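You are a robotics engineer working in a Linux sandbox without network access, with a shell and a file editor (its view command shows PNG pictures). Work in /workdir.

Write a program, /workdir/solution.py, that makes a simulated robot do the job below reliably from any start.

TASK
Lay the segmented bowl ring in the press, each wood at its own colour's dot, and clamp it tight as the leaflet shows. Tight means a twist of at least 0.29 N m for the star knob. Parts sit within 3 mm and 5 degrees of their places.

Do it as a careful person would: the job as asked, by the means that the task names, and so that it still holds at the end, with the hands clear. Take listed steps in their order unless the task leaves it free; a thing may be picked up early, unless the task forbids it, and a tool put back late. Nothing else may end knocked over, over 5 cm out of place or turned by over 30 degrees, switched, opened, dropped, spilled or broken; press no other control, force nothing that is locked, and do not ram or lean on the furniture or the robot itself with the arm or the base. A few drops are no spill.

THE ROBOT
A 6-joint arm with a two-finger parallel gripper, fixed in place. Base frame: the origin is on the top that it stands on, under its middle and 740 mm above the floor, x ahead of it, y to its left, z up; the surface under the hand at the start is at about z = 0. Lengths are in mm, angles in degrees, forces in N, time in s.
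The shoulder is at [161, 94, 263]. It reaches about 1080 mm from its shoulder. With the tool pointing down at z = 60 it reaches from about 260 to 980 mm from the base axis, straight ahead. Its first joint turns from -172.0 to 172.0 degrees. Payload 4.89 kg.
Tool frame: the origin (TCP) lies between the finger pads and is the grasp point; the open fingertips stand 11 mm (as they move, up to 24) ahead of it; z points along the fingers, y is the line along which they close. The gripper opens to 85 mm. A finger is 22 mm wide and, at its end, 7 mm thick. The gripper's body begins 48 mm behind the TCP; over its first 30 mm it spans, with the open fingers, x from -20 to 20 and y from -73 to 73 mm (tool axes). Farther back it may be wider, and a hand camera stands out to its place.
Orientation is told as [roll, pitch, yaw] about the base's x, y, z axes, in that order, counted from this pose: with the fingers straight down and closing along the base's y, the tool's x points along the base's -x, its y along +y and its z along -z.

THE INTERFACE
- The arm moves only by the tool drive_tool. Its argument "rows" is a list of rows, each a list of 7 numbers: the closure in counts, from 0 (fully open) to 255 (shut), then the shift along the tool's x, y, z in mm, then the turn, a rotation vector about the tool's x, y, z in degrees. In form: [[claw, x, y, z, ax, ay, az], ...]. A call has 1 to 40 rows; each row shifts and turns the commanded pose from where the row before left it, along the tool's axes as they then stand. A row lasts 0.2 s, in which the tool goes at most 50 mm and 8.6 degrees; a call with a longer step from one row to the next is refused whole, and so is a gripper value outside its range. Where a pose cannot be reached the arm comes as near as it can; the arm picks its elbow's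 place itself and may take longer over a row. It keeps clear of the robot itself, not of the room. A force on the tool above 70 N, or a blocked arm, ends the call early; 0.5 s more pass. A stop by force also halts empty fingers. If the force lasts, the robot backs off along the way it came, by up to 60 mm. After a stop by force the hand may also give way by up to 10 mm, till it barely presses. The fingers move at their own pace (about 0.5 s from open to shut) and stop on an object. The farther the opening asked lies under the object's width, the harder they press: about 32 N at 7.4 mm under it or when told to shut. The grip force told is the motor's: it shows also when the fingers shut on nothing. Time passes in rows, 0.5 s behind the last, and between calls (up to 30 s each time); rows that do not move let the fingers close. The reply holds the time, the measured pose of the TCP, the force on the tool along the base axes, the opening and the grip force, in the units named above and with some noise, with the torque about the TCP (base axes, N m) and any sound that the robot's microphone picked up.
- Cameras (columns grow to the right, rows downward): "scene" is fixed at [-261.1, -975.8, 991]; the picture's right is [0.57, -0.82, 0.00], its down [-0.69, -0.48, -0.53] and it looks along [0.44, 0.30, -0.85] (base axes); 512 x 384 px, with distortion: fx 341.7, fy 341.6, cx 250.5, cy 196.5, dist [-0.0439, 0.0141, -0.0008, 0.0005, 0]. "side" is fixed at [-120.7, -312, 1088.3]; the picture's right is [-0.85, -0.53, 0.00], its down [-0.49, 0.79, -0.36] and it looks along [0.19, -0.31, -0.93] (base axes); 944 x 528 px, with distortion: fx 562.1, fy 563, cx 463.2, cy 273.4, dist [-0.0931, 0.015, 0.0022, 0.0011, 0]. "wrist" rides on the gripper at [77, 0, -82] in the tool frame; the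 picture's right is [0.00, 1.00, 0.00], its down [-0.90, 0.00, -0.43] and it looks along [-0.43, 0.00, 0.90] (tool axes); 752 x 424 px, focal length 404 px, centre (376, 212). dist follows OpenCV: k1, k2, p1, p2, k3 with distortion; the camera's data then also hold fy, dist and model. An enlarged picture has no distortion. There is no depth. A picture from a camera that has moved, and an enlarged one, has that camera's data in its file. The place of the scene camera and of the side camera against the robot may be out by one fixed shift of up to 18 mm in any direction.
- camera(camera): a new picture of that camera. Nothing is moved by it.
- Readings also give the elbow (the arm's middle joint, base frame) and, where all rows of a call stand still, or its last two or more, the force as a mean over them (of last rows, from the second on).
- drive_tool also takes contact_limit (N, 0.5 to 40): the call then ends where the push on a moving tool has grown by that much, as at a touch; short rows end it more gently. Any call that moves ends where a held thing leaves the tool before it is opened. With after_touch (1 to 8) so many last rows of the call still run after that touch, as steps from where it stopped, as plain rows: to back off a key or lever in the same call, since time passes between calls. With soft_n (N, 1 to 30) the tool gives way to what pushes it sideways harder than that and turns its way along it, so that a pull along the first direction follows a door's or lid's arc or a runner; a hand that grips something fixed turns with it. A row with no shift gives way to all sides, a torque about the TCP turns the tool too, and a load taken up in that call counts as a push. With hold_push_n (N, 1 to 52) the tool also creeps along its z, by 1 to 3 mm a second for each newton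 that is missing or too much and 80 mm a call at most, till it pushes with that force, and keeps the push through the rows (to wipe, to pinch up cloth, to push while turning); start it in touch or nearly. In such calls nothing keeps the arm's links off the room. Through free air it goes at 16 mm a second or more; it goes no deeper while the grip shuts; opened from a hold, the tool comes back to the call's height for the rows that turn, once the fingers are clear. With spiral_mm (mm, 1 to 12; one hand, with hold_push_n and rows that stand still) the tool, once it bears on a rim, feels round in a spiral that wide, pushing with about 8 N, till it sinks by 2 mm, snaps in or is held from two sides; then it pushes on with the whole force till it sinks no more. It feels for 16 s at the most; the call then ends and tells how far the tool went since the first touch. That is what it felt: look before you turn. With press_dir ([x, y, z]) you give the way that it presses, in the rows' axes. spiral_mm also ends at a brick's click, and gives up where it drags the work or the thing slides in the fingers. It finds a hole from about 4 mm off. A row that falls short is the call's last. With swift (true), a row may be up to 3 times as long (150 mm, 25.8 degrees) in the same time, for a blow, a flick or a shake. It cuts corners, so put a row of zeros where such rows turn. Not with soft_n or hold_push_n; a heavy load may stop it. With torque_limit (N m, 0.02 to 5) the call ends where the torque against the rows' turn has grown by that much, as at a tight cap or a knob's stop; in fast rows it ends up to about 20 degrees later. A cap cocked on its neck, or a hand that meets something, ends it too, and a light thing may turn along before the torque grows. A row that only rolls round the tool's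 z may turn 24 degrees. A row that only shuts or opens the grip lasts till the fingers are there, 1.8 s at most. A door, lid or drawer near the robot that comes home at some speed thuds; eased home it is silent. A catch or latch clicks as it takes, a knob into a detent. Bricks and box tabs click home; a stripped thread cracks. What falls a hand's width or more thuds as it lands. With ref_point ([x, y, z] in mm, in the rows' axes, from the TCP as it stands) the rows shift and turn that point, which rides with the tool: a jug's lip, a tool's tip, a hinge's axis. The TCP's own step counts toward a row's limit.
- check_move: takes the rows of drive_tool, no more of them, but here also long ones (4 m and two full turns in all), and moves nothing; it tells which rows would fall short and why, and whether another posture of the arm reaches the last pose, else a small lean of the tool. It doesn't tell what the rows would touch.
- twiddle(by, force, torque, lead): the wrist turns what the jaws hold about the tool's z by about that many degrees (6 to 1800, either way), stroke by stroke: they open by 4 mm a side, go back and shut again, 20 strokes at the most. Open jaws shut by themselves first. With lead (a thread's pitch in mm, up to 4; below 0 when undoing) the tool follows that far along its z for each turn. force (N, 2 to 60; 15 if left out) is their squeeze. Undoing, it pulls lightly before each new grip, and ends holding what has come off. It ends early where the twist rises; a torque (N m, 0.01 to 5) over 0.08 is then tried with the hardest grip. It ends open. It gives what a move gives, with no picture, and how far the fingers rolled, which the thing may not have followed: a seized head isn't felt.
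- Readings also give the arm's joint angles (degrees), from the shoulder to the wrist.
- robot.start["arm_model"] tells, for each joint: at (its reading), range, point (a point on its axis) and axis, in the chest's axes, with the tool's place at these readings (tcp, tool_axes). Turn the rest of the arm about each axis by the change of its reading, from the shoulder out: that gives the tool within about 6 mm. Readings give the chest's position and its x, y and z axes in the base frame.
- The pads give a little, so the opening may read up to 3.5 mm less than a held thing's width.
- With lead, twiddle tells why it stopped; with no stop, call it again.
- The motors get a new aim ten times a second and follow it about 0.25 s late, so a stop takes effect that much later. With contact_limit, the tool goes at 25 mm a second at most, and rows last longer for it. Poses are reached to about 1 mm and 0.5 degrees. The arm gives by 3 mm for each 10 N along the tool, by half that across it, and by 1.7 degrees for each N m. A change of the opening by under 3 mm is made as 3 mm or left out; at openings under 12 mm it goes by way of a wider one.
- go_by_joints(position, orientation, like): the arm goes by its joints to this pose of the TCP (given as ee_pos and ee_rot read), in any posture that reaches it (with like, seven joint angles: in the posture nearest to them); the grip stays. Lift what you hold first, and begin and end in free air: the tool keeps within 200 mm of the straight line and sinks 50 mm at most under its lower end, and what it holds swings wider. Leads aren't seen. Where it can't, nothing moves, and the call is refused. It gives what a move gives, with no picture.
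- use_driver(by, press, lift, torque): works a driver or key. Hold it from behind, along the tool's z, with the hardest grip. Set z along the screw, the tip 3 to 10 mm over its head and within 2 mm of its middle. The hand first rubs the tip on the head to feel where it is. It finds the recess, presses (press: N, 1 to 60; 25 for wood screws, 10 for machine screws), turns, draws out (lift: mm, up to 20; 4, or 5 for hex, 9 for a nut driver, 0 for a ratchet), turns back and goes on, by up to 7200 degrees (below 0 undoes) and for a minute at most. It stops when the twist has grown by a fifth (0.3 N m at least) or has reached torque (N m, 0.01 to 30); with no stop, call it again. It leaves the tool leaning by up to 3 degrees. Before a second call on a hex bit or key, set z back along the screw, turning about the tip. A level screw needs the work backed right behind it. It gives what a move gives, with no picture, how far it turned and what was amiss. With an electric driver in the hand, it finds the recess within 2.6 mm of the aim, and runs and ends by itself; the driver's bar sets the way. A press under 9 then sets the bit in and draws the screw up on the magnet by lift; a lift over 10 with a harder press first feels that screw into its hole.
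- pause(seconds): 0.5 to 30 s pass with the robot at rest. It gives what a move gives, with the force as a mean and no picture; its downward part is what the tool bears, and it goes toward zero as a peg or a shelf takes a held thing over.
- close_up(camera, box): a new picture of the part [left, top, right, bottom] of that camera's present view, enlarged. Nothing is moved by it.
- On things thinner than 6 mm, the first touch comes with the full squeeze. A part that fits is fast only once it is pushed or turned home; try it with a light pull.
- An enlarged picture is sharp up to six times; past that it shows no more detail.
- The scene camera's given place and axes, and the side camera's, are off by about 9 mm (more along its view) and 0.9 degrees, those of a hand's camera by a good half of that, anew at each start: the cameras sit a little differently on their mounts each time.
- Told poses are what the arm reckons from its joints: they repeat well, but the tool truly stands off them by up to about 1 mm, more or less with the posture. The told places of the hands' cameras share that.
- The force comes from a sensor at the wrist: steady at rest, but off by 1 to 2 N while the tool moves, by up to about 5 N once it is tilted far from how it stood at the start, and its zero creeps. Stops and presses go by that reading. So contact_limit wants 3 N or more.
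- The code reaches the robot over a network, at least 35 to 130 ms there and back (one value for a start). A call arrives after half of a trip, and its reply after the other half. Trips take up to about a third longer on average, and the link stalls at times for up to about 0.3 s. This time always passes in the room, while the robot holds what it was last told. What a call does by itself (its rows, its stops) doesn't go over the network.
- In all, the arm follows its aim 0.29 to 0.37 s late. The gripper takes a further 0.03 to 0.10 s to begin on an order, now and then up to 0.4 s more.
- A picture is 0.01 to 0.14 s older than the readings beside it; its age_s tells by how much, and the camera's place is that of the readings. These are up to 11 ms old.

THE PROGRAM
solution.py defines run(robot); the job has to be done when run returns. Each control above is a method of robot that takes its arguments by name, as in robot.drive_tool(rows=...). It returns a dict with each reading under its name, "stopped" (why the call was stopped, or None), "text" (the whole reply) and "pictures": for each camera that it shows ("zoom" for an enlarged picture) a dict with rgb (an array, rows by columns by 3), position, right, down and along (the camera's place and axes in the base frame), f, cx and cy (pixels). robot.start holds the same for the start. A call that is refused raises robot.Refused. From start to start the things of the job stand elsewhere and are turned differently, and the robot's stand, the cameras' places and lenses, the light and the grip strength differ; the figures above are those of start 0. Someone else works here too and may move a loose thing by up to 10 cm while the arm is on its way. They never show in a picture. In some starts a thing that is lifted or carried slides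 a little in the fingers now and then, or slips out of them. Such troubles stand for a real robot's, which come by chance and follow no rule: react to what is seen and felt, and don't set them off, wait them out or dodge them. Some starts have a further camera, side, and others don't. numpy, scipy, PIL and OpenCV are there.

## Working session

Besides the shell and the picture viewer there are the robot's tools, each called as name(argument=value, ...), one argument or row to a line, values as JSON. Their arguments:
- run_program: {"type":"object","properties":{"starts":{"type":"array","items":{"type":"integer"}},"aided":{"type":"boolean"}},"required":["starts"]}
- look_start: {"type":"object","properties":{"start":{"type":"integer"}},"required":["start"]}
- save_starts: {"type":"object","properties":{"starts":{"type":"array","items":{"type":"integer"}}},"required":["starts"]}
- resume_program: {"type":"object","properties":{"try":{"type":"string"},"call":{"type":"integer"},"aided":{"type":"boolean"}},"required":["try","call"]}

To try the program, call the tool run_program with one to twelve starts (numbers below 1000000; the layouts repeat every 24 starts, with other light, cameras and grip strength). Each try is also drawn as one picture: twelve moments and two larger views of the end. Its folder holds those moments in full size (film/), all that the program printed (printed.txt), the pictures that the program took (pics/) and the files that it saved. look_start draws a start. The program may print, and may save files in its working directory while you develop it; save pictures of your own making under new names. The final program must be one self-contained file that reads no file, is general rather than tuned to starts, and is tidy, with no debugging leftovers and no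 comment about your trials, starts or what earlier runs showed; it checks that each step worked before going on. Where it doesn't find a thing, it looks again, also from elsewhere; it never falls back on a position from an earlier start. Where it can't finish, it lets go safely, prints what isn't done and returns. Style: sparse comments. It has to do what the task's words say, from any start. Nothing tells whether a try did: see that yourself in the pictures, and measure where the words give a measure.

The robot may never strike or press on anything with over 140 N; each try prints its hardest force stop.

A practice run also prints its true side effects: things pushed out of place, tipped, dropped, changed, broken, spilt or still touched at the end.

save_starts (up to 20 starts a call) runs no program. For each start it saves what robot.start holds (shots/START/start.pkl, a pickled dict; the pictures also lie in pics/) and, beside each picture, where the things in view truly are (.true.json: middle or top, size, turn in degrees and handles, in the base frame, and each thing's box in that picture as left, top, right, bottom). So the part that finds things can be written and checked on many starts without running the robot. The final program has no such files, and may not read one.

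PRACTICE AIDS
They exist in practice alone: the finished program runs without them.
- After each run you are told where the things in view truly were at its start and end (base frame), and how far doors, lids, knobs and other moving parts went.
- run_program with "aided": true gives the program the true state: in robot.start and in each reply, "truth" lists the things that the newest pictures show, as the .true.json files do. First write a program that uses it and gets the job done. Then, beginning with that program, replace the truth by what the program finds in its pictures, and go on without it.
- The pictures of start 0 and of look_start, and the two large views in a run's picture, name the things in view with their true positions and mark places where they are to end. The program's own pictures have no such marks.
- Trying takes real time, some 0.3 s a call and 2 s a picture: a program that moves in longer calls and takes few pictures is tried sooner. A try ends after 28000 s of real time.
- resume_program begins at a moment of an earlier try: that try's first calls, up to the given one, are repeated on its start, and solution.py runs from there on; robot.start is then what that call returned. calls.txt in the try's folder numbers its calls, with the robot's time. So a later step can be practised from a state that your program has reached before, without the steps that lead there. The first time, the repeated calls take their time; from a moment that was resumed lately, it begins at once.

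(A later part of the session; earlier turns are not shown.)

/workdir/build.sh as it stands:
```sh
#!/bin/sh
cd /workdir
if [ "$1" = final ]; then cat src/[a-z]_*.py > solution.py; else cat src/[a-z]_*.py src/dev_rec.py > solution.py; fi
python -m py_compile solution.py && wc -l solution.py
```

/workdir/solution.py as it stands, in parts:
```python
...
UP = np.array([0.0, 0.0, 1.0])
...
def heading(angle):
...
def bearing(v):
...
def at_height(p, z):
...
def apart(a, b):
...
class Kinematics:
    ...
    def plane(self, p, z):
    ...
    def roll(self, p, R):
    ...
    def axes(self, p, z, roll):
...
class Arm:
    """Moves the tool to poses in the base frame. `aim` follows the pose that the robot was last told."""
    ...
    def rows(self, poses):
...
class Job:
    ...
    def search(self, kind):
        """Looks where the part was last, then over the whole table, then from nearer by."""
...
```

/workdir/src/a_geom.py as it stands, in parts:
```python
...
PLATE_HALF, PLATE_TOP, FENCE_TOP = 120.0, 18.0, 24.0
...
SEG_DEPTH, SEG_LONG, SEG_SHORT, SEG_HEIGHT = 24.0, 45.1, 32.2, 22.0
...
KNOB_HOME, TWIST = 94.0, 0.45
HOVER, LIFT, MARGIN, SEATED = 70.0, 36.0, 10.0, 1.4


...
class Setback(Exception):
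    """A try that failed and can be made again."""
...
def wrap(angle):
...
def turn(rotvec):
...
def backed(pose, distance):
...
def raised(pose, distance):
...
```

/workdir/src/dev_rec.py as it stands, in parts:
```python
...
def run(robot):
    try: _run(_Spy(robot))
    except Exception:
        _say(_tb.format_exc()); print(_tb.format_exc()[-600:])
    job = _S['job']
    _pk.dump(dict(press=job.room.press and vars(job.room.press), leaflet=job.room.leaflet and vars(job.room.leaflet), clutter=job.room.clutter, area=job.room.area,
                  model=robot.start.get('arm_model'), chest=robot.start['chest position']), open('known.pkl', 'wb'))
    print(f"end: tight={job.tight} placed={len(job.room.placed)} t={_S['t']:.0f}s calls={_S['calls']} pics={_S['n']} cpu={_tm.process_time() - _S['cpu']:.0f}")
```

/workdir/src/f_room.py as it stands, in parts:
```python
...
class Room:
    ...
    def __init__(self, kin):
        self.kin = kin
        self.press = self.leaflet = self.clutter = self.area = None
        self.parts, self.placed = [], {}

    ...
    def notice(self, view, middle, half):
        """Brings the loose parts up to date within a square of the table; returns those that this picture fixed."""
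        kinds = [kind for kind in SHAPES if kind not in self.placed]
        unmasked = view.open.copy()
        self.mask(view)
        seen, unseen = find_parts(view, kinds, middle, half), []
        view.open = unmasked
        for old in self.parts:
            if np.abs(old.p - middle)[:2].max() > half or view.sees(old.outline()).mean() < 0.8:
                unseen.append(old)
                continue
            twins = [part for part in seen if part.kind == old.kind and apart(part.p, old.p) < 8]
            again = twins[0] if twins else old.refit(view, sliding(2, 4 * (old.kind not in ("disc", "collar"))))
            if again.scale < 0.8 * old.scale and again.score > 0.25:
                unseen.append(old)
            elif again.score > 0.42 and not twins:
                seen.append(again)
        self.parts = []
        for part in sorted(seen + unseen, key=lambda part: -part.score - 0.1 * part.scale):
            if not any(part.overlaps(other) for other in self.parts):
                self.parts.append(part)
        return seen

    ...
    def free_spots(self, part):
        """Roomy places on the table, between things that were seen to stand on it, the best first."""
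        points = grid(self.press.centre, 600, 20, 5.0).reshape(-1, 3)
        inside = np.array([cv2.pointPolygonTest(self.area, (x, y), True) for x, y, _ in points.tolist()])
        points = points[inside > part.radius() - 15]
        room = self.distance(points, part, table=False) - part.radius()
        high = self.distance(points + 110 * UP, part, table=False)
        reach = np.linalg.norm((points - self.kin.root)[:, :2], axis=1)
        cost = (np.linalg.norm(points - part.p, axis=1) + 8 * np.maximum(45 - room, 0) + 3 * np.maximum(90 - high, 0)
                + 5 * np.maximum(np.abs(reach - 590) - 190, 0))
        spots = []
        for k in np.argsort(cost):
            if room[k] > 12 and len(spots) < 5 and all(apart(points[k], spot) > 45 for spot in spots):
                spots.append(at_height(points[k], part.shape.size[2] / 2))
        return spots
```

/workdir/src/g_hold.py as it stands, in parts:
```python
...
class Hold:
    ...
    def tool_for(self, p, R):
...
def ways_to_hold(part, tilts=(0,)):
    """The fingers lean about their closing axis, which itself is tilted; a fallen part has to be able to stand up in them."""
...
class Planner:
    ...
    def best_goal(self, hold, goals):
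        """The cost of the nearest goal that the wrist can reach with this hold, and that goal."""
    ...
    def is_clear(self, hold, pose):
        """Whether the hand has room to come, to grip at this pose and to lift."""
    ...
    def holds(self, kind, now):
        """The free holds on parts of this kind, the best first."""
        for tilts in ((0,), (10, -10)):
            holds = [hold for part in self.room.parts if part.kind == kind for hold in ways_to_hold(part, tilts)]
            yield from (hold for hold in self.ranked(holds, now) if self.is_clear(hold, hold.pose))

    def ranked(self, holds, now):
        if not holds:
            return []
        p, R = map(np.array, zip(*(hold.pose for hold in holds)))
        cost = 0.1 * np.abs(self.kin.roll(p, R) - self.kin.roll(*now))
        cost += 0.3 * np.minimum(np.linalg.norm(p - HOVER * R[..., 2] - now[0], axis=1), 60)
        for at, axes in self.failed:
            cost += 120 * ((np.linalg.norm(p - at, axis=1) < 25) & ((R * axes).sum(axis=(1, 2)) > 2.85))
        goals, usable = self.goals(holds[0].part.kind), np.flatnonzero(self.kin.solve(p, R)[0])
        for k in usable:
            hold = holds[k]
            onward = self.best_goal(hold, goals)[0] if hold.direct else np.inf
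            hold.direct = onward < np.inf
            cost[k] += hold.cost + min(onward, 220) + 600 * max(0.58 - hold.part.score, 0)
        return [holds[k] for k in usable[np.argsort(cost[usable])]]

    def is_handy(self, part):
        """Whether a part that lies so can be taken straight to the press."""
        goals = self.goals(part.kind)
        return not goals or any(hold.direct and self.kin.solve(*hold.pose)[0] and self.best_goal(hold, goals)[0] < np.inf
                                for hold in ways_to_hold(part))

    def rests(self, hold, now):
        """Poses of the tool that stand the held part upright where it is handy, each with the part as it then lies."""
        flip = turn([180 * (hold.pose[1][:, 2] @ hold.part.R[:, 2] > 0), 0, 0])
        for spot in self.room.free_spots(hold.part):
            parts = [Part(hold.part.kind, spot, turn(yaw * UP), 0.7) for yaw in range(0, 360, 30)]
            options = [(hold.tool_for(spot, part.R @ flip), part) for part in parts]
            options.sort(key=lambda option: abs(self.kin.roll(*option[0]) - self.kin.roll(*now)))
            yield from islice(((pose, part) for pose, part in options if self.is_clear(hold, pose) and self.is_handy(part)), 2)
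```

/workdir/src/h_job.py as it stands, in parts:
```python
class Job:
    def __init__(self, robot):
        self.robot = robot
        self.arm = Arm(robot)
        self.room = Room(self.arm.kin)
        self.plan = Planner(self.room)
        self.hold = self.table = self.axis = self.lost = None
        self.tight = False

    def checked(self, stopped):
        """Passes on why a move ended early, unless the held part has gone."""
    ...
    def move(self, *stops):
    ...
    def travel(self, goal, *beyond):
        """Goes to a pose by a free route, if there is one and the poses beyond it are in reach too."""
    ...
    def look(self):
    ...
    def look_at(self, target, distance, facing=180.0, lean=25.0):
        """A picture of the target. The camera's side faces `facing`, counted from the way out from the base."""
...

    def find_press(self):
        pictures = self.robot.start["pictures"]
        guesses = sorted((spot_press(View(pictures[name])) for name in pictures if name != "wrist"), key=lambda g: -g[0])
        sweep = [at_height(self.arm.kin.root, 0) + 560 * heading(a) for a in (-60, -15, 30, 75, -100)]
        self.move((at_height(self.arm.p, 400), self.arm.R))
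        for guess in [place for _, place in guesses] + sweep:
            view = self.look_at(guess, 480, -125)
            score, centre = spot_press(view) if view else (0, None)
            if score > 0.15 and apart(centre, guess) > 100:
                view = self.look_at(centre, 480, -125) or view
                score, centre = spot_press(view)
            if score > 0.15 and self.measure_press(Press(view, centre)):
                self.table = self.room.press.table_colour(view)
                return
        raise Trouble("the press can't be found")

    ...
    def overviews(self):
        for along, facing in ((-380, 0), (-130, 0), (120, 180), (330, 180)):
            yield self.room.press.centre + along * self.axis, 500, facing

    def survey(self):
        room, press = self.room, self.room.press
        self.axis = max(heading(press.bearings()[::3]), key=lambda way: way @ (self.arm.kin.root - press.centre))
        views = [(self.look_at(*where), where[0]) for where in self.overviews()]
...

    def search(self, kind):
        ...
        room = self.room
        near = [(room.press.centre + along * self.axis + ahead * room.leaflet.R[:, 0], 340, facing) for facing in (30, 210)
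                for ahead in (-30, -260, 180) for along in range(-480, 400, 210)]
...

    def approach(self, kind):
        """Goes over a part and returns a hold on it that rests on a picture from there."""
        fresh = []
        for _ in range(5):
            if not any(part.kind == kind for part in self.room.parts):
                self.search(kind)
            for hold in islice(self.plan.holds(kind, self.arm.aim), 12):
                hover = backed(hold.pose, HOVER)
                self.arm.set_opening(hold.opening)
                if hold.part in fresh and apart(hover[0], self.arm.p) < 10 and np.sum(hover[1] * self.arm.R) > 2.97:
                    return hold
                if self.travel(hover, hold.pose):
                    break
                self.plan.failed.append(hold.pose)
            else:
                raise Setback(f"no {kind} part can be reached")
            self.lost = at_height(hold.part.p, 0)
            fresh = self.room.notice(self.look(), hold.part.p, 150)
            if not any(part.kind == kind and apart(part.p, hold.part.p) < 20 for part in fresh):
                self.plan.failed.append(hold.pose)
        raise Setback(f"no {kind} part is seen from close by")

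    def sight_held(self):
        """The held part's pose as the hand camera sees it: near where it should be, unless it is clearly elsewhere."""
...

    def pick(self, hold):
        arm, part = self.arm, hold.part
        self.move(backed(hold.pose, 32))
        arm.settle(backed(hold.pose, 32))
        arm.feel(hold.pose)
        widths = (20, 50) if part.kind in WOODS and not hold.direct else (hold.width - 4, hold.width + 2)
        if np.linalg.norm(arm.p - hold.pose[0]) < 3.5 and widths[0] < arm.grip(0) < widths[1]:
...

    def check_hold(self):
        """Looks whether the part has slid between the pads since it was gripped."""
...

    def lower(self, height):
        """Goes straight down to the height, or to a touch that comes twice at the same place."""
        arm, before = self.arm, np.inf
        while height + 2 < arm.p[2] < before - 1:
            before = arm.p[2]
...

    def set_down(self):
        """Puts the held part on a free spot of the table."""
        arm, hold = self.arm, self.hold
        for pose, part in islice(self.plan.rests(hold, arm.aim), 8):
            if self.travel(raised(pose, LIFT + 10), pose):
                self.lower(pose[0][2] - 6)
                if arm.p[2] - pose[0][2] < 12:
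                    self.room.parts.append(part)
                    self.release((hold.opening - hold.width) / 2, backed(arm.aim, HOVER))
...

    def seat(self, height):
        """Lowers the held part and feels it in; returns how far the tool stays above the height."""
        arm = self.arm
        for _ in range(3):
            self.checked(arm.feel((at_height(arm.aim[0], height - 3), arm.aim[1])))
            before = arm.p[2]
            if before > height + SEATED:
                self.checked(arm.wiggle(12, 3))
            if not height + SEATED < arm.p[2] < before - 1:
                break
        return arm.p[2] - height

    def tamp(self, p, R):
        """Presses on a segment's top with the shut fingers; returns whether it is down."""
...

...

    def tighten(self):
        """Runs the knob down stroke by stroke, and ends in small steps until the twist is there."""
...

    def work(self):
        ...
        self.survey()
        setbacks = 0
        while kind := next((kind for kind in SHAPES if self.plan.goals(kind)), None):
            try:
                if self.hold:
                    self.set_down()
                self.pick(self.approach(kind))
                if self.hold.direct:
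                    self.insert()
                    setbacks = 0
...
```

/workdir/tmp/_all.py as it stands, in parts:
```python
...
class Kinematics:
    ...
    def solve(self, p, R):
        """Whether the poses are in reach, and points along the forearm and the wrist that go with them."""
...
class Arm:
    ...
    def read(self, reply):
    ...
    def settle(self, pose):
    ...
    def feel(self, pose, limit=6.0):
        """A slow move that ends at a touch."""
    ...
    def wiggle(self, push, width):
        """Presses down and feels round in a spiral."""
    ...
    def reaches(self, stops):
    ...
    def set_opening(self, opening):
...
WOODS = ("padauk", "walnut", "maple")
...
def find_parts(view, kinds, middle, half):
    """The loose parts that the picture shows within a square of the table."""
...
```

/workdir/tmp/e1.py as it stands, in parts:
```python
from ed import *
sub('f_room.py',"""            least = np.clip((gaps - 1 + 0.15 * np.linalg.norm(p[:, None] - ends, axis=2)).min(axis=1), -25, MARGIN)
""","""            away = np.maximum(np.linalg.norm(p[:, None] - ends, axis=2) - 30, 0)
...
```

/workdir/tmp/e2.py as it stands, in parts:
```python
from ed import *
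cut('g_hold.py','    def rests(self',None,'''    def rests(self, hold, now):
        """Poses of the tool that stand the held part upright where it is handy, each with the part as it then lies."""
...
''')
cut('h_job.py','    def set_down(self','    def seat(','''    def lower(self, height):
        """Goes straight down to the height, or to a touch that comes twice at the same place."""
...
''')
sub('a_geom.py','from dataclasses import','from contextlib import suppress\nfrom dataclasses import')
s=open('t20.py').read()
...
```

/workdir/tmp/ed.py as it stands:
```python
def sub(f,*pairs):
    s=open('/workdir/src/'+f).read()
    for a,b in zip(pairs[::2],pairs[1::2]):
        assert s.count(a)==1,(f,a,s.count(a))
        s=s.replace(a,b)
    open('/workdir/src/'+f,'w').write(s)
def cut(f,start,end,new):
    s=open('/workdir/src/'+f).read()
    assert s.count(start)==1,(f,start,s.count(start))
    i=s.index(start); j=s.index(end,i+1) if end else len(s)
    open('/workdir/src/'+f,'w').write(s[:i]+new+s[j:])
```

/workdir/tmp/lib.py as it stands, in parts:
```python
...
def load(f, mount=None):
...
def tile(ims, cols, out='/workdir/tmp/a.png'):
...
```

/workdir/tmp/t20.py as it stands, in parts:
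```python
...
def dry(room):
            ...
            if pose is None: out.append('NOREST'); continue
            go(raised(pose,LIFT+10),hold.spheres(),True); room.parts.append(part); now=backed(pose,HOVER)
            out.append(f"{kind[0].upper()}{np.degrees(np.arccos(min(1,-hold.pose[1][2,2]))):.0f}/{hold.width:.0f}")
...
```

View /workdir/runs/018_start35/film.png

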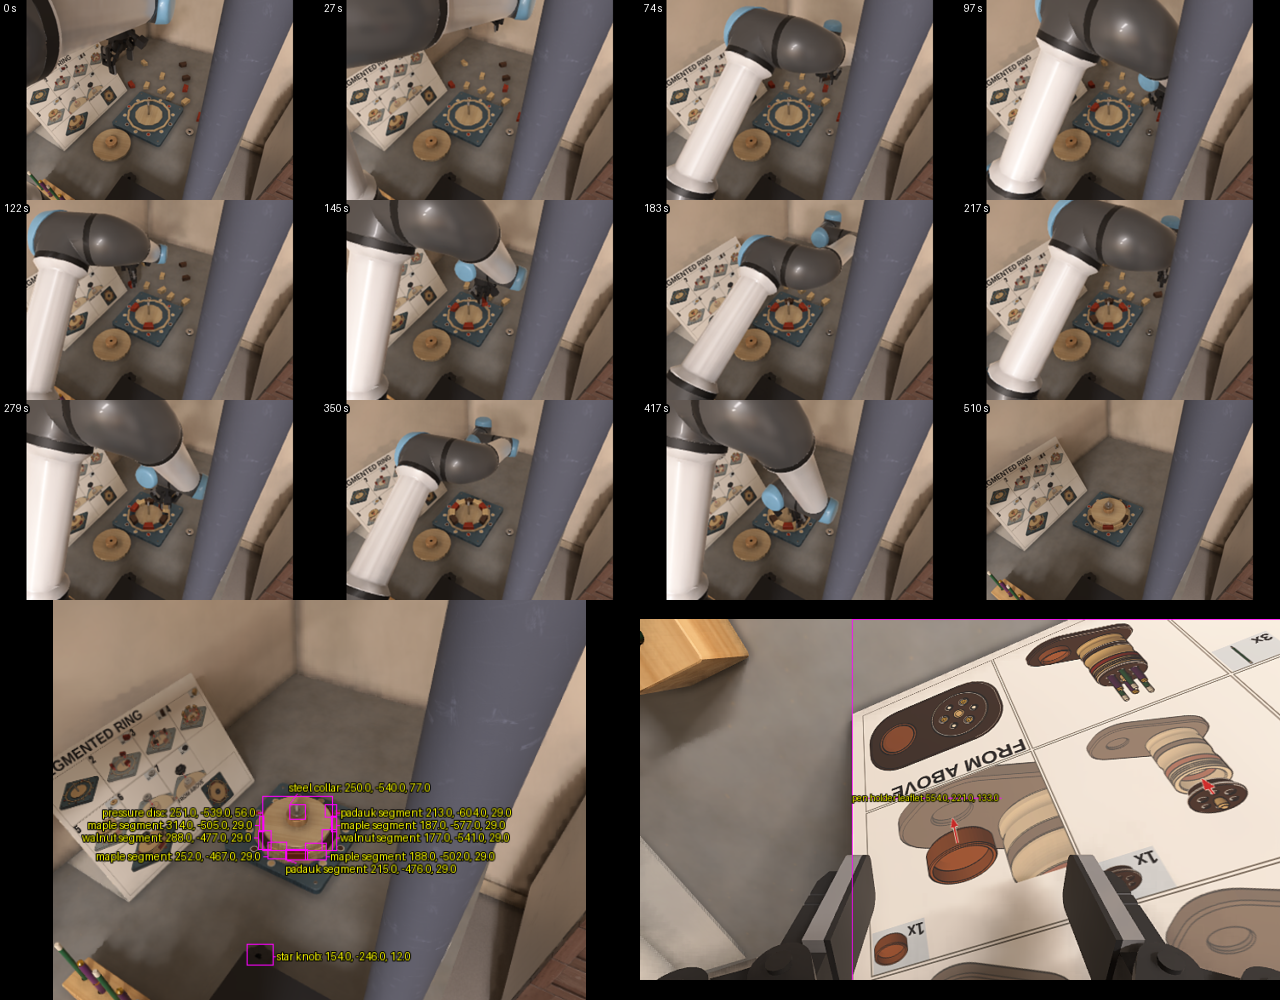

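```bash
cd /workdir; cat > tmp/probe.py <<'E'
import re
def run(robot):
    arm = Arm(robot); kin = arm.kin
    print('start', arm.p, robot.start['ee_rot'], robot.start['joint angles'], 'root', kin.root.round(), 'roll', kin.roll(arm.p, arm.R).round())
    goal = (at_height(arm.p, 400), arm.R)
    poses = list(zip(*kin.line(arm.aim, goal, 40, 8)))
    r = robot.check_move(rows=arm.rows(poses)); print(r['text'][:300])
    out = []
    for radius, z in ((330, 40), (450, 40), (450, 300), (600, 40), (800, 40)):
        p = np.array([at_height(kin.root + radius * heading(a), z) for a in np.arange(-66, -135, -1.8)])
        R = kin.axes(p, np.tile(-UP, (len(p), 1)), np.zeros(len(p)))
        text = robot.check_move(rows=arm.rows(list(zip(p, R))))['text']
        m = re.search(r'row (\d+)', text)
        out.append((radius, z, m and round(float(bearing(kin.plane(p, R[..., 2])[1])[int(m[1]) - 1]))))
    print(out)
E
cat src/[a-c]_*.py tmp/probe.py > solution.py
cat > tmp/t30.py <<'E'
import re,glob,pickle,numpy as np
from lib import *
for d in sorted(glob.glob('/workdir/runs/01[78]_start*')):
    line=[l for l in open(d+'/log.txt') if ' survey ' in l]
    if not line: continue
    s=int(d.split('start')[1]); c,things=pickle.load(open('layouts.pkl','rb'))[s%24]
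    seen={}
    for l in open(d+'/log.txt'):
        if ' survey ' in l: break
        if ' notice ' in l:
            for k,xy,sc in re.findall(r'(\w+)\[([-\d. ]+)\] y\S+ s([\d.]+)',l):
                p=np.array(xy.split(),float)
                if min(apart(p,t['centre']) for t in things)>10: seen[k,tuple(p[:2].round())]=sc
    print(s,re.search(r'n=\d+',line[0])[0],[(k,int(p[0]),int(p[1]),v) for (k,p),v in seen.items()])
E
cd tmp; python t30.py
```

```text
32 n=15 []
36 n=17 [('walnut', 220, 138, '0.46'), ('maple', 200, 34, '0.47')]
37 n=15 []
44 n=16 [('walnut', 286, 212, '0.52')]
25 n=15 []
26 n=17 [('knob', 482, 47, '0.55'), ('walnut', 307, -21, '0.52'), ('maple', 274, -88, '0.50')]
27 n=15 []
29 n=14 []
31 n=17 [('padauk', 189, 43, '0.47'), ('walnut', 301, 53, '0.51')]
34 n=19 [('maple', 442, 68, '0.47'), ('walnut', 351, 129, '0.47'), ('maple', 200, 33, '0.47'), ('maple', 322, 64, '0.50')]
35 n=17 [('knob', 481, 62, '0.52'), ('maple', 393, -61, '0.47')]
38 n=18 [('walnut', 253, 220, '0.47'), ('walnut', 229, 203, '0.52'), ('walnut', 208, 220, '0.48')]
42 n=15 [('knob', 224, -671, '0.46')]
45 n=17 [('knob', 532, 62, '0.53'), ('walnut', 357, 58, '0.52')]
47 n=16 [('padauk', 190, 40, '0.47')]
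```

run_program(
  starts=[30,27,38],
  aided=true,
)

```text
start 30: the program ran to its end; ended at 1 s after 6 calls; force stops 0; side effects: none; picture: runs/019_start30/film.png
truly, at the start (base frame, mm): maple segment middle [142.0, -682.0, 11.0], turned 61.0 degrees; walnut segment middle [42.0, -673.0, 11.0], turned -149.0 degrees; maple segment middle [401.0, -782.0, 11.0], turned 162.0 degrees; padauk segment middle [415.0, -672.0, 11.0], turned 150.0 degrees; maple segment middle [315.0, -658.0, 11.0], turned 179.0 degrees; walnut segment middle [180.0, -929.0, 11.0], turned 157.0 degrees; maple segment middle [305.0, -776.0, 11.0], turned 16.0 degrees; padauk segment middle [207.0, -789.0, 11.0], turned 77.0 degrees; maple segment middle [216.0, -708.0, 11.0], turned 11.0 degrees; walnut segment middle [118.0, -777.0, 11.0], turned -128.0 degrees; maple segment middle [435.0, -886.0, 11.0], turned 146.0 degrees; padauk segment middle [319.0, -848.0, 11.0], turned 114.0 degrees; pressure disc middle [333.0, -182.0, 16.0], turned -179.0 degrees; steel collar middle [182.0, -231.0, 5.0], turned 90.0 degrees; star knob middle [298.0, -317.0, 12.0], turned 163.0 degrees
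truly, at the end (base frame, mm): maple segment middle [142.0, -682.0, 11.0], turned 61.0 degrees; walnut segment middle [42.0, -673.0, 11.0], turned -149.0 degrees; maple segment middle [401.0, -782.0, 11.0], turned 162.0 degrees; padauk segment middle [415.0, -672.0, 11.0], turned 150.0 degrees; maple segment middle [315.0, -658.0, 11.0], turned 179.0 degrees; walnut segment middle [180.0, -929.0, 11.0], turned 157.0 degrees; maple segment middle [305.0, -776.0, 11.0], turned 16.0 degrees; padauk segment middle [207.0, -789.0, 11.0], turned 77.0 degrees; maple segment middle [216.0, -708.0, 11.0], turned 11.0 degrees; walnut segment middle [118.0, -777.0, 11.0], turned -128.0 degrees; maple segment middle [435.0, -886.0, 11.0], turned 146.0 degrees; padauk segment middle [319.0, -848.0, 11.0], turned 114.0 degrees; pressure disc middle [333.0, -182.0, 16.0], turned -179.0 degrees; steel collar middle [182.0, -231.0, 5.0], turned 90.0 degrees; star knob middle [298.0, -317.0, 12.0], turned 163.0 degrees
start [-204.8 -748.8  262.9] [-0.1, 0.1, 0.1] [-119.2, 44.0, 0.0, 55.4, 99.5, 90.1, -119.3] root [ 60.  -0. 263.] roll -119.0
would fall short: row 1, 2, 3, 4 (row 1: the arm would meet the robot's body; short by 16.0 mm and 0.0 degrees; another posture of the arm reaches the last pose)
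[(330, 40, -90), (450, 40, -83), (450, 300, -83), (600, 40, -79), (800, 40, None)]

start 27: the program ran to its end; ended at 1 s after 6 calls; force stops 0; side effects: none; picture: runs/019_start27/film.png
truly, at the start (base frame, mm): maple segment middle [268.0, -740.0, 11.0], turned 69.0 degrees; walnut segment middle [178.0, -739.0, 11.0], turned 17.0 degrees; maple segment middle [423.0, -801.0, 11.0], turned 54.0 degrees; padauk segment middle [386.0, -740.0, 11.0], turned -75.0 degrees; maple segment middle [327.0, -725.0, 11.0], turned -5.0 degrees; walnut segment middle [133.0, -840.0, 11.0], turned -23.0 degrees; maple segment middle [321.0, -805.0, 11.0], turned -171.0 degrees; padauk segment middle [137.0, -673.0, 11.0], turned 41.0 degrees; maple segment middle [273.0, -685.0, 11.0], turned 93.0 degrees; walnut segment middle [190.0, -860.0, 11.0], turned -5.0 degrees; maple segment middle [529.0, -859.0, 11.0], turned -136.0 degrees; padauk segment middle [317.0, -927.0, 11.0], turned -18.0 degrees; pressure disc middle [273.0, -267.0, 16.0], turned 168.0 degrees; steel collar middle [102.0, -423.0, 5.0], turned 115.0 degrees; star knob middle [18.0, -397.0, 12.0], turned 100.0 degrees
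truly, at the end (base frame, mm): maple segment middle [268.0, -740.0, 11.0], turned 69.0 degrees; walnut segment middle [178.0, -739.0, 11.0], turned 17.0 degrees; maple segment middle [423.0, -801.0, 11.0], turned 54.0 degrees; padauk segment middle [386.0, -740.0, 11.0], turned -75.0 degrees; maple segment middle [327.0, -725.0, 11.0], turned -5.0 degrees; walnut segment middle [133.0, -840.0, 11.0], turned -23.0 degrees; maple segment middle [321.0, -805.0, 11.0], turned -171.0 degrees; padauk segment middle [137.0, -673.0, 11.0], turned 41.0 degrees; maple segment middle [273.0, -685.0, 11.0], turned 93.0 degrees; walnut segment middle [190.0, -860.0, 11.0], turned -5.0 degrees; maple segment middle [529.0, -859.0, 11.0], turned -136.0 degrees; padauk segment middle [317.0, -927.0, 11.0], turned -18.0 degrees; pressure disc middle [273.0, -267.0, 16.0], turned 168.0 degrees; steel collar middle [102.0, -423.0, 5.0], turned 115.0 degrees; star knob middle [18.0, -397.0, 12.0], turned 100.0 degrees
start [-100.5 -769.4  369.7] [0.0, 0.0, 0.2] [-111.6, 41.9, 0.0, 43.3, 85.2, 90.0, -111.8] root [ 60.   0. 263.] roll -112.0
every row is in reach
[(330, 40, -90), (450, 40, -110), (450, 300, -114), (600, 40, -115), (800, 40, None)]

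start 38: the program ran to its end; ended at 0 s after 6 calls; force stops 0; side effects: none; picture: runs/019_start38/film.png
truly, at the start (base frame, mm): maple segment middle [731.0, -454.0, 11.0], turned 22.0 degrees; walnut segment middle [759.0, -515.0, 11.0], turned -33.0 degrees; maple segment middle [929.0, -278.0, 11.0], turned -87.0 degrees; padauk segment middle [800.0, -313.0, 11.0], turned -30.0 degrees; maple segment middle [745.0, -356.0, 11.0], turned -80.0 degrees; walnut segment middle [868.0, -574.0, 11.0], turned 94.0 degrees; maple segment middle [877.0, -322.0, 11.0], turned 51.0 degrees; padauk segment middle [649.0, -489.0, 11.0], turned 154.0 degrees; maple segment middle [685.0, -401.0, 11.0], turned -90.0 degrees; walnut segment middle [807.0, -629.0, 11.0], turned 144.0 degrees; maple segment middle [883.0, -417.0, 11.0], turned 54.0 degrees; padauk segment middle [828.0, -475.0, 11.0], turned -124.0 degrees; pressure disc middle [331.0, -55.0, 16.0], turned 127.0 degrees; steel collar middle [464.0, -102.0, 5.0], turned -70.0 degrees; star knob middle [435.0, -335.0, 12.0], turned -75.0 degrees; green pencil middle [229.0, 66.0, 86.0], turned 135.0 degrees
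truly, at the end (base frame, mm): maple segment middle [731.0, -454.0, 11.0], turned 22.0 degrees; walnut segment middle [759.0, -515.0, 11.0], turned -33.0 degrees; maple segment middle [929.0, -278.0, 11.0], turned -87.0 degrees; padauk segment middle [800.0, -313.0, 11.0], turned -30.0 degrees; maple segment middle [745.0, -356.0, 11.0], turned -80.0 degrees; walnut segment middle [868.0, -574.0, 11.0], turned 94.0 degrees; maple segment middle [877.0, -322.0, 11.0], turned 51.0 degrees; padauk segment middle [649.0, -489.0, 11.0], turned 154.0 degrees; maple segment middle [685.0, -401.0, 11.0], turned -90.0 degrees; walnut segment middle [807.0, -629.0, 11.0], turned 144.0 degrees; maple segment middle [883.0, -417.0, 11.0], turned 54.0 degrees; padauk segment middle [828.0, -475.0, 11.0], turned -124.0 degrees; pressure disc middle [331.0, -55.0, 16.0], turned 127.0 degrees; steel collar middle [464.0, -102.0, 5.0], turned -70.0 degrees; star knob middle [435.0, -335.0, 12.0], turned -75.0 degrees; green pencil middle [229.0, 66.0, 86.0], turned 135.0 degrees
start [ 402.4 -169.2  380.8] [0.0, 0.1, 0.0] [-46.8, -18.1, 0.0, 114.5, 96.4, 90.0, -46.9] root [ 60.  -0. 263.] roll -47.0
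every row is in reach
[(330, 40, -108), (450, 40, -110), (450, 300, -114), (600, 40, -117), (800, 40, None)]
```

```bash
cd /workdir/tmp; cat > e3.py <<'E'
from ed import *
sub('a_geom.py','HOVER, LIFT, MARGIN, SEATED = 70.0, 36.0, 10.0, 1.4','HOVER, LIFT, MARGIN, SEATED = 70.0, 36.0, 10.0, 1.4\nWORK_SPAN = 450.0  # how far from the press, towards the robot, the job\'s parts are looked for')
sub('h_job.py','''        self.move((at_height(self.arm.p, 400), self.arm.R))
''','''        self.rise()
''','''    def find_press(self):''','''    def rise(self):
        """Lifts the hand above everything; it swings forward first where the robot's own body is in the way."""
        arm, root = self.arm, self.arm.kin.root
        for angle in (0, 10, 20, 30):
            swing = turn(-np.sign(bearing(arm.p - root)) * angle * UP)
            p, R = root + swing @ (arm.p - root), swing @ arm.R
            if arm.reaches([(p, R), (at_height(p, 400), R)]):
                return self.move((p, R), (at_height(p, 400), R))

    def find_press(self):''',
'self.room.press.centre + along * self.axis, 500','self.room.press.centre + along * self.room.axis, 500',
'        self.axis = max(','        room.axis = max(',
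'along * self.axis + ahead','along * room.axis + ahead',
'self.hold = self.table = self.axis = self.lost = None','self.hold = self.table = self.lost = None')
cut('h_job.py','    def approach(self','    def sight_held','''    def approach(self, kind):
        """Goes over a part and returns a hold on it that rests on a picture from there."""
        fresh = []
        for _ in range(20):
            if not any(part.kind == kind for part in self.room.parts):
                self.search(kind)
            hold = next(self.plan.holds(kind, self.arm.aim), None)
            if hold is None:
                break
            hover = backed(hold.pose, HOVER)
            self.arm.set_opening(hold.opening)
            if hold.part in fresh and apart(hover[0], self.arm.p) < 10 and np.sum(hover[1] * self.arm.R) > 2.97:
                return hold
            if self.travel(hover, hold.pose):
                self.lost = at_height(hold.part.p, 0)
                fresh = self.room.notice(self.look(), hold.part.p, 150)
            if not any(part.kind == kind and apart(part.p, hold.part.p) < 20 for part in fresh):
                self.plan.failed.append(hold.pose)
        raise Setback(f"no {kind} part can be reached")

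''')
sub('h_job.py','''        self.move(backed(hold.pose, 32))
        arm.settle(backed(hold.pose, 32))
        arm.feel(hold.pose)
''','''        self.move(backed(hold.pose, HOVER - 10))
        arm.settle(backed(hold.pose, HOVER - 10))
        arm.feel(hold.pose)
''','''        for pose, part in islice(self.plan.rests(hold, arm.aim), 8):
            if self.travel(raised(pose, LIFT + 10), pose):''','''        for pose, again in islice(self.plan.rests(hold, arm.aim), 16):
            if self.travel(raised(pose, LIFT + 10), pose, again.pose):''','self.room.parts.append(part)','self.room.parts.append(again.part)')
cut('h_job.py','    def seat(self','    def tamp(','''    def seat(self, height, catch):
        """Lowers the held part, and feels it in once it is within `catch`; returns how far the tool stays above the height."""
        arm = self.arm
        for _ in range(3):
            self.lower(height - 3)
            before = arm.p[2]
            if height + SEATED < before < height + catch:
                self.checked(arm.wiggle(12, 3))
            if not height + SEATED < arm.p[2] < before - 1:
                break
        return arm.p[2] - height

    def wedge_in(self, goal, outward):
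        """Lowers a segment outside its place, where the gap is wider, and slides it in just above the fence."""
        arm, over = self.arm, raised(goal, FENCE_TOP - PLATE_TOP + 2)
        above = (at_height(goal[0] + outward, goal[0][2] + SEG_HEIGHT + 4), goal[1])
        self.move(above)
        arm.settle(above)
        self.lower(over[0][2])
        if arm.p[2] < over[0][2] + 4:
            self.checked(arm.feel((at_height(arm.aim[0] - outward, arm.aim[0][2]), arm.aim[1]), 12.0))
        return self.seat(goal[0][2], 10)

    def slip_on(self, goal, depth):
        self.move(raised(goal, depth + 4))
        self.arm.settle(raised(goal, depth + 4))
        return self.seat(goal[0][2], depth + 4)

''')
sub('h_job.py','''        for _ in range(3):
            self.check_hold()
            goal = self.hold.tool_for(*pose)
            self.move(raised(goal, depth + 4))
            arm.settle(raised(goal, depth + 4))
            left = self.seat(goal[0][2])
''','''        for offset in (8, 12, 16):
            self.check_hold()
            goal = self.hold.tool_for(*pose)
            left = self.wedge_in(goal, offset * pose[1][:, 0]) if kind in WOODS else self.slip_on(goal, depth)
''','''        arm, before = self.arm, np.inf
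        while height + 2 < arm.p[2] < before - 1:''','''        arm, before = self.arm, np.inf
        while height + slack < arm.p[2] < before - 1:''','def lower(self, height):','def lower(self, height, slack=2.0):',
'self.lower(height - 3)','self.lower(height - 3, 3 + SEATED)')
cut('g_hold.py','    def is_handy','    def rests','''    def handy_hold(self, part):
        """A hold that takes a part that lies so straight to the press, if there is one."""
        goals = self.goals(part.kind)
        return next((hold for hold in ways_to_hold(part) if hold.direct and self.kin.solve(*hold.pose)[0]
                     and self.best_goal(hold, goals)[0] < np.inf), None)

''')
sub('g_hold.py','''each with the part as it then lies."""''','''each with the hold that is to follow."""''',
'''            yield from islice(((pose, part) for pose, part in options if self.is_clear(hold, pose) and self.is_handy(part)), 2)
''','''            options = ((pose, self.handy_hold(part)) for pose, part in options if self.is_clear(hold, pose))
            yield from islice((option for option in options if option[1]), 2)
''','''            cost += 120 * ((np.linalg.norm(p - at, axis=1) < 25) & ((R * axes).sum(axis=(1, 2)) > 2.85))
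''','''            near = np.linalg.norm(p - at, axis=1) < 25
            cost += near * (100 * ((R * axes).sum(axis=(1, 2)) > 2.85) + 50 * (R[..., 2] @ axes[:, 2] > 0.99))
''','''        for tilts in ((0,), (10, -10)):
            holds = [hold for part in self.room.parts if part.kind == kind for hold in ways_to_hold(part, tilts)]
''','''        parts = sorted((part for part in self.room.parts if part.kind == kind), key=lambda part: -part.score)
        parts = parts[:len(self.goals(kind)) if kind in WOODS else 1]
        for tilts in ((0,), (10, -10)):
            holds = [hold for part in parts for hold in ways_to_hold(part, tilts)]
''',' + 600 * max(0.58 - hold.part.score, 0)','')
sub('f_room.py','self.press = self.leaflet = self.clutter = self.area = None','self.press = self.axis = self.leaflet = self.clutter = self.area = None',
'''        seen, unseen = find_parts(view, kinds, middle, half), []
''','''        seen = [part for part in find_parts(view, kinds, middle, half) if (part.p - self.press.centre) @ self.axis < WORK_SPAN]
        unseen = []
''','''                + 5 * np.maximum(np.abs(reach - 590) - 190, 0))''','''                + 5 * np.maximum(np.abs(reach - 590) - 190, 0) + 12 * np.maximum(np.abs(aside) - 14, 0))''',
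'''        cost = (np.linalg.norm(points - part.p''','''        aside = wrap(bearing(points - self.kin.root) - bearing(self.press.centre - self.kin.root))
        cost = (np.linalg.norm(points - part.p''','len(spots) < 5','len(spots) < 8')
sub('h_job.py','''                if self.hold:
                    self.set_down()
                self.pick(''','''                if self.hold:
                    self.set_down()
                if kind == "disc" and not setbacks:
                    self.inspect()
                self.pick(''','''    def tighten(self):''','''    def inspect(self):
        for facing in (-45, 135, 45):
            self.look_at(self.room.press.centre + FENCE_TOP * UP, 250, facing, 10)

    def tighten(self):''','''                    setbacks = 0
''','''                    setbacks = -1
''')
s=open('t20.py').read()
s=s.replace("room.parts.append(part); now=backed(pose,HOVER)","room.parts.append(part.part); now=backed(pose,HOVER)")
open('t20.py','w').write(s)
sub('dev_rec.py',"clutter=job.room.clutter,","clutter=job.room.clutter, axis=job.room.axis,")
E
python e3.py; (python t20.py 18 3 11 > o1.txt &  python t20.py 14 23 10 > o2.txt; wait); cat o1.txt o2.txt; cd ..; ./build.sh
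```

```text
18 p p P42/24 p w w W12/24 w m m m m m' M24/44 m d c k 6s
3 p p P12/24 p w w W0/24 w m m m ^ m M22/24 m M32/45 m d c k 6s
11 p p P0/44 p w w W32/33 w m m m m m M22/24 m d c K12/50 k 5s
14 p p p w W22/24 w W12/44 w m m m m m M12/24 ^ m D12/46 d c k 5s
23 p p ^ p w w W22/24 w m m m m m M22/44 m D12/46 d c k 5s
10 p p p w w w m m m m m m d C22/34 c k 5s
1485 solution.py
```

```bash
cd /workdir/tmp; cat > e4.py <<'E'
from ed import *
sub('h_job.py','''            if self.travel(hover, hold.pose):
                self.lost = at_height(hold.part.p, 0)
                fresh = self.room.notice(self.look(), hold.part.p, 150)
            if not any(part.kind == kind and apart(part.p, hold.part.p) < 20 for part in fresh):
                self.plan.failed.append(hold.pose)
''','''            if self.travel(hover, hold.pose):
                self.lost = at_height(hold.part.p, 0)
                fresh = self.room.notice(self.look(), hold.part.p, 150)
                if any(part.kind == kind and apart(part.p, hold.part.p) < 20 for part in fresh):
                    continue
            self.plan.failed.append(hold.pose)
''')
E
python e4.py; cd ..; ./build.sh
cat > tmp/lg.sh <<'E'
#!/bin/sh
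# lg.sh RUN FROM TO
awk -v a=$2 -v b=$3 '{n=substr($1,2)+0; if(n>=a&&n<=b)print}' /workdir/runs/$1/log.txt | grep -v "fit sight\|notice\|\] look\|pick ->\|insert ->" | cut -c1-${4:-170}
E
chmod +x tmp/lg.sh
```

```text
1486 solution.py
```

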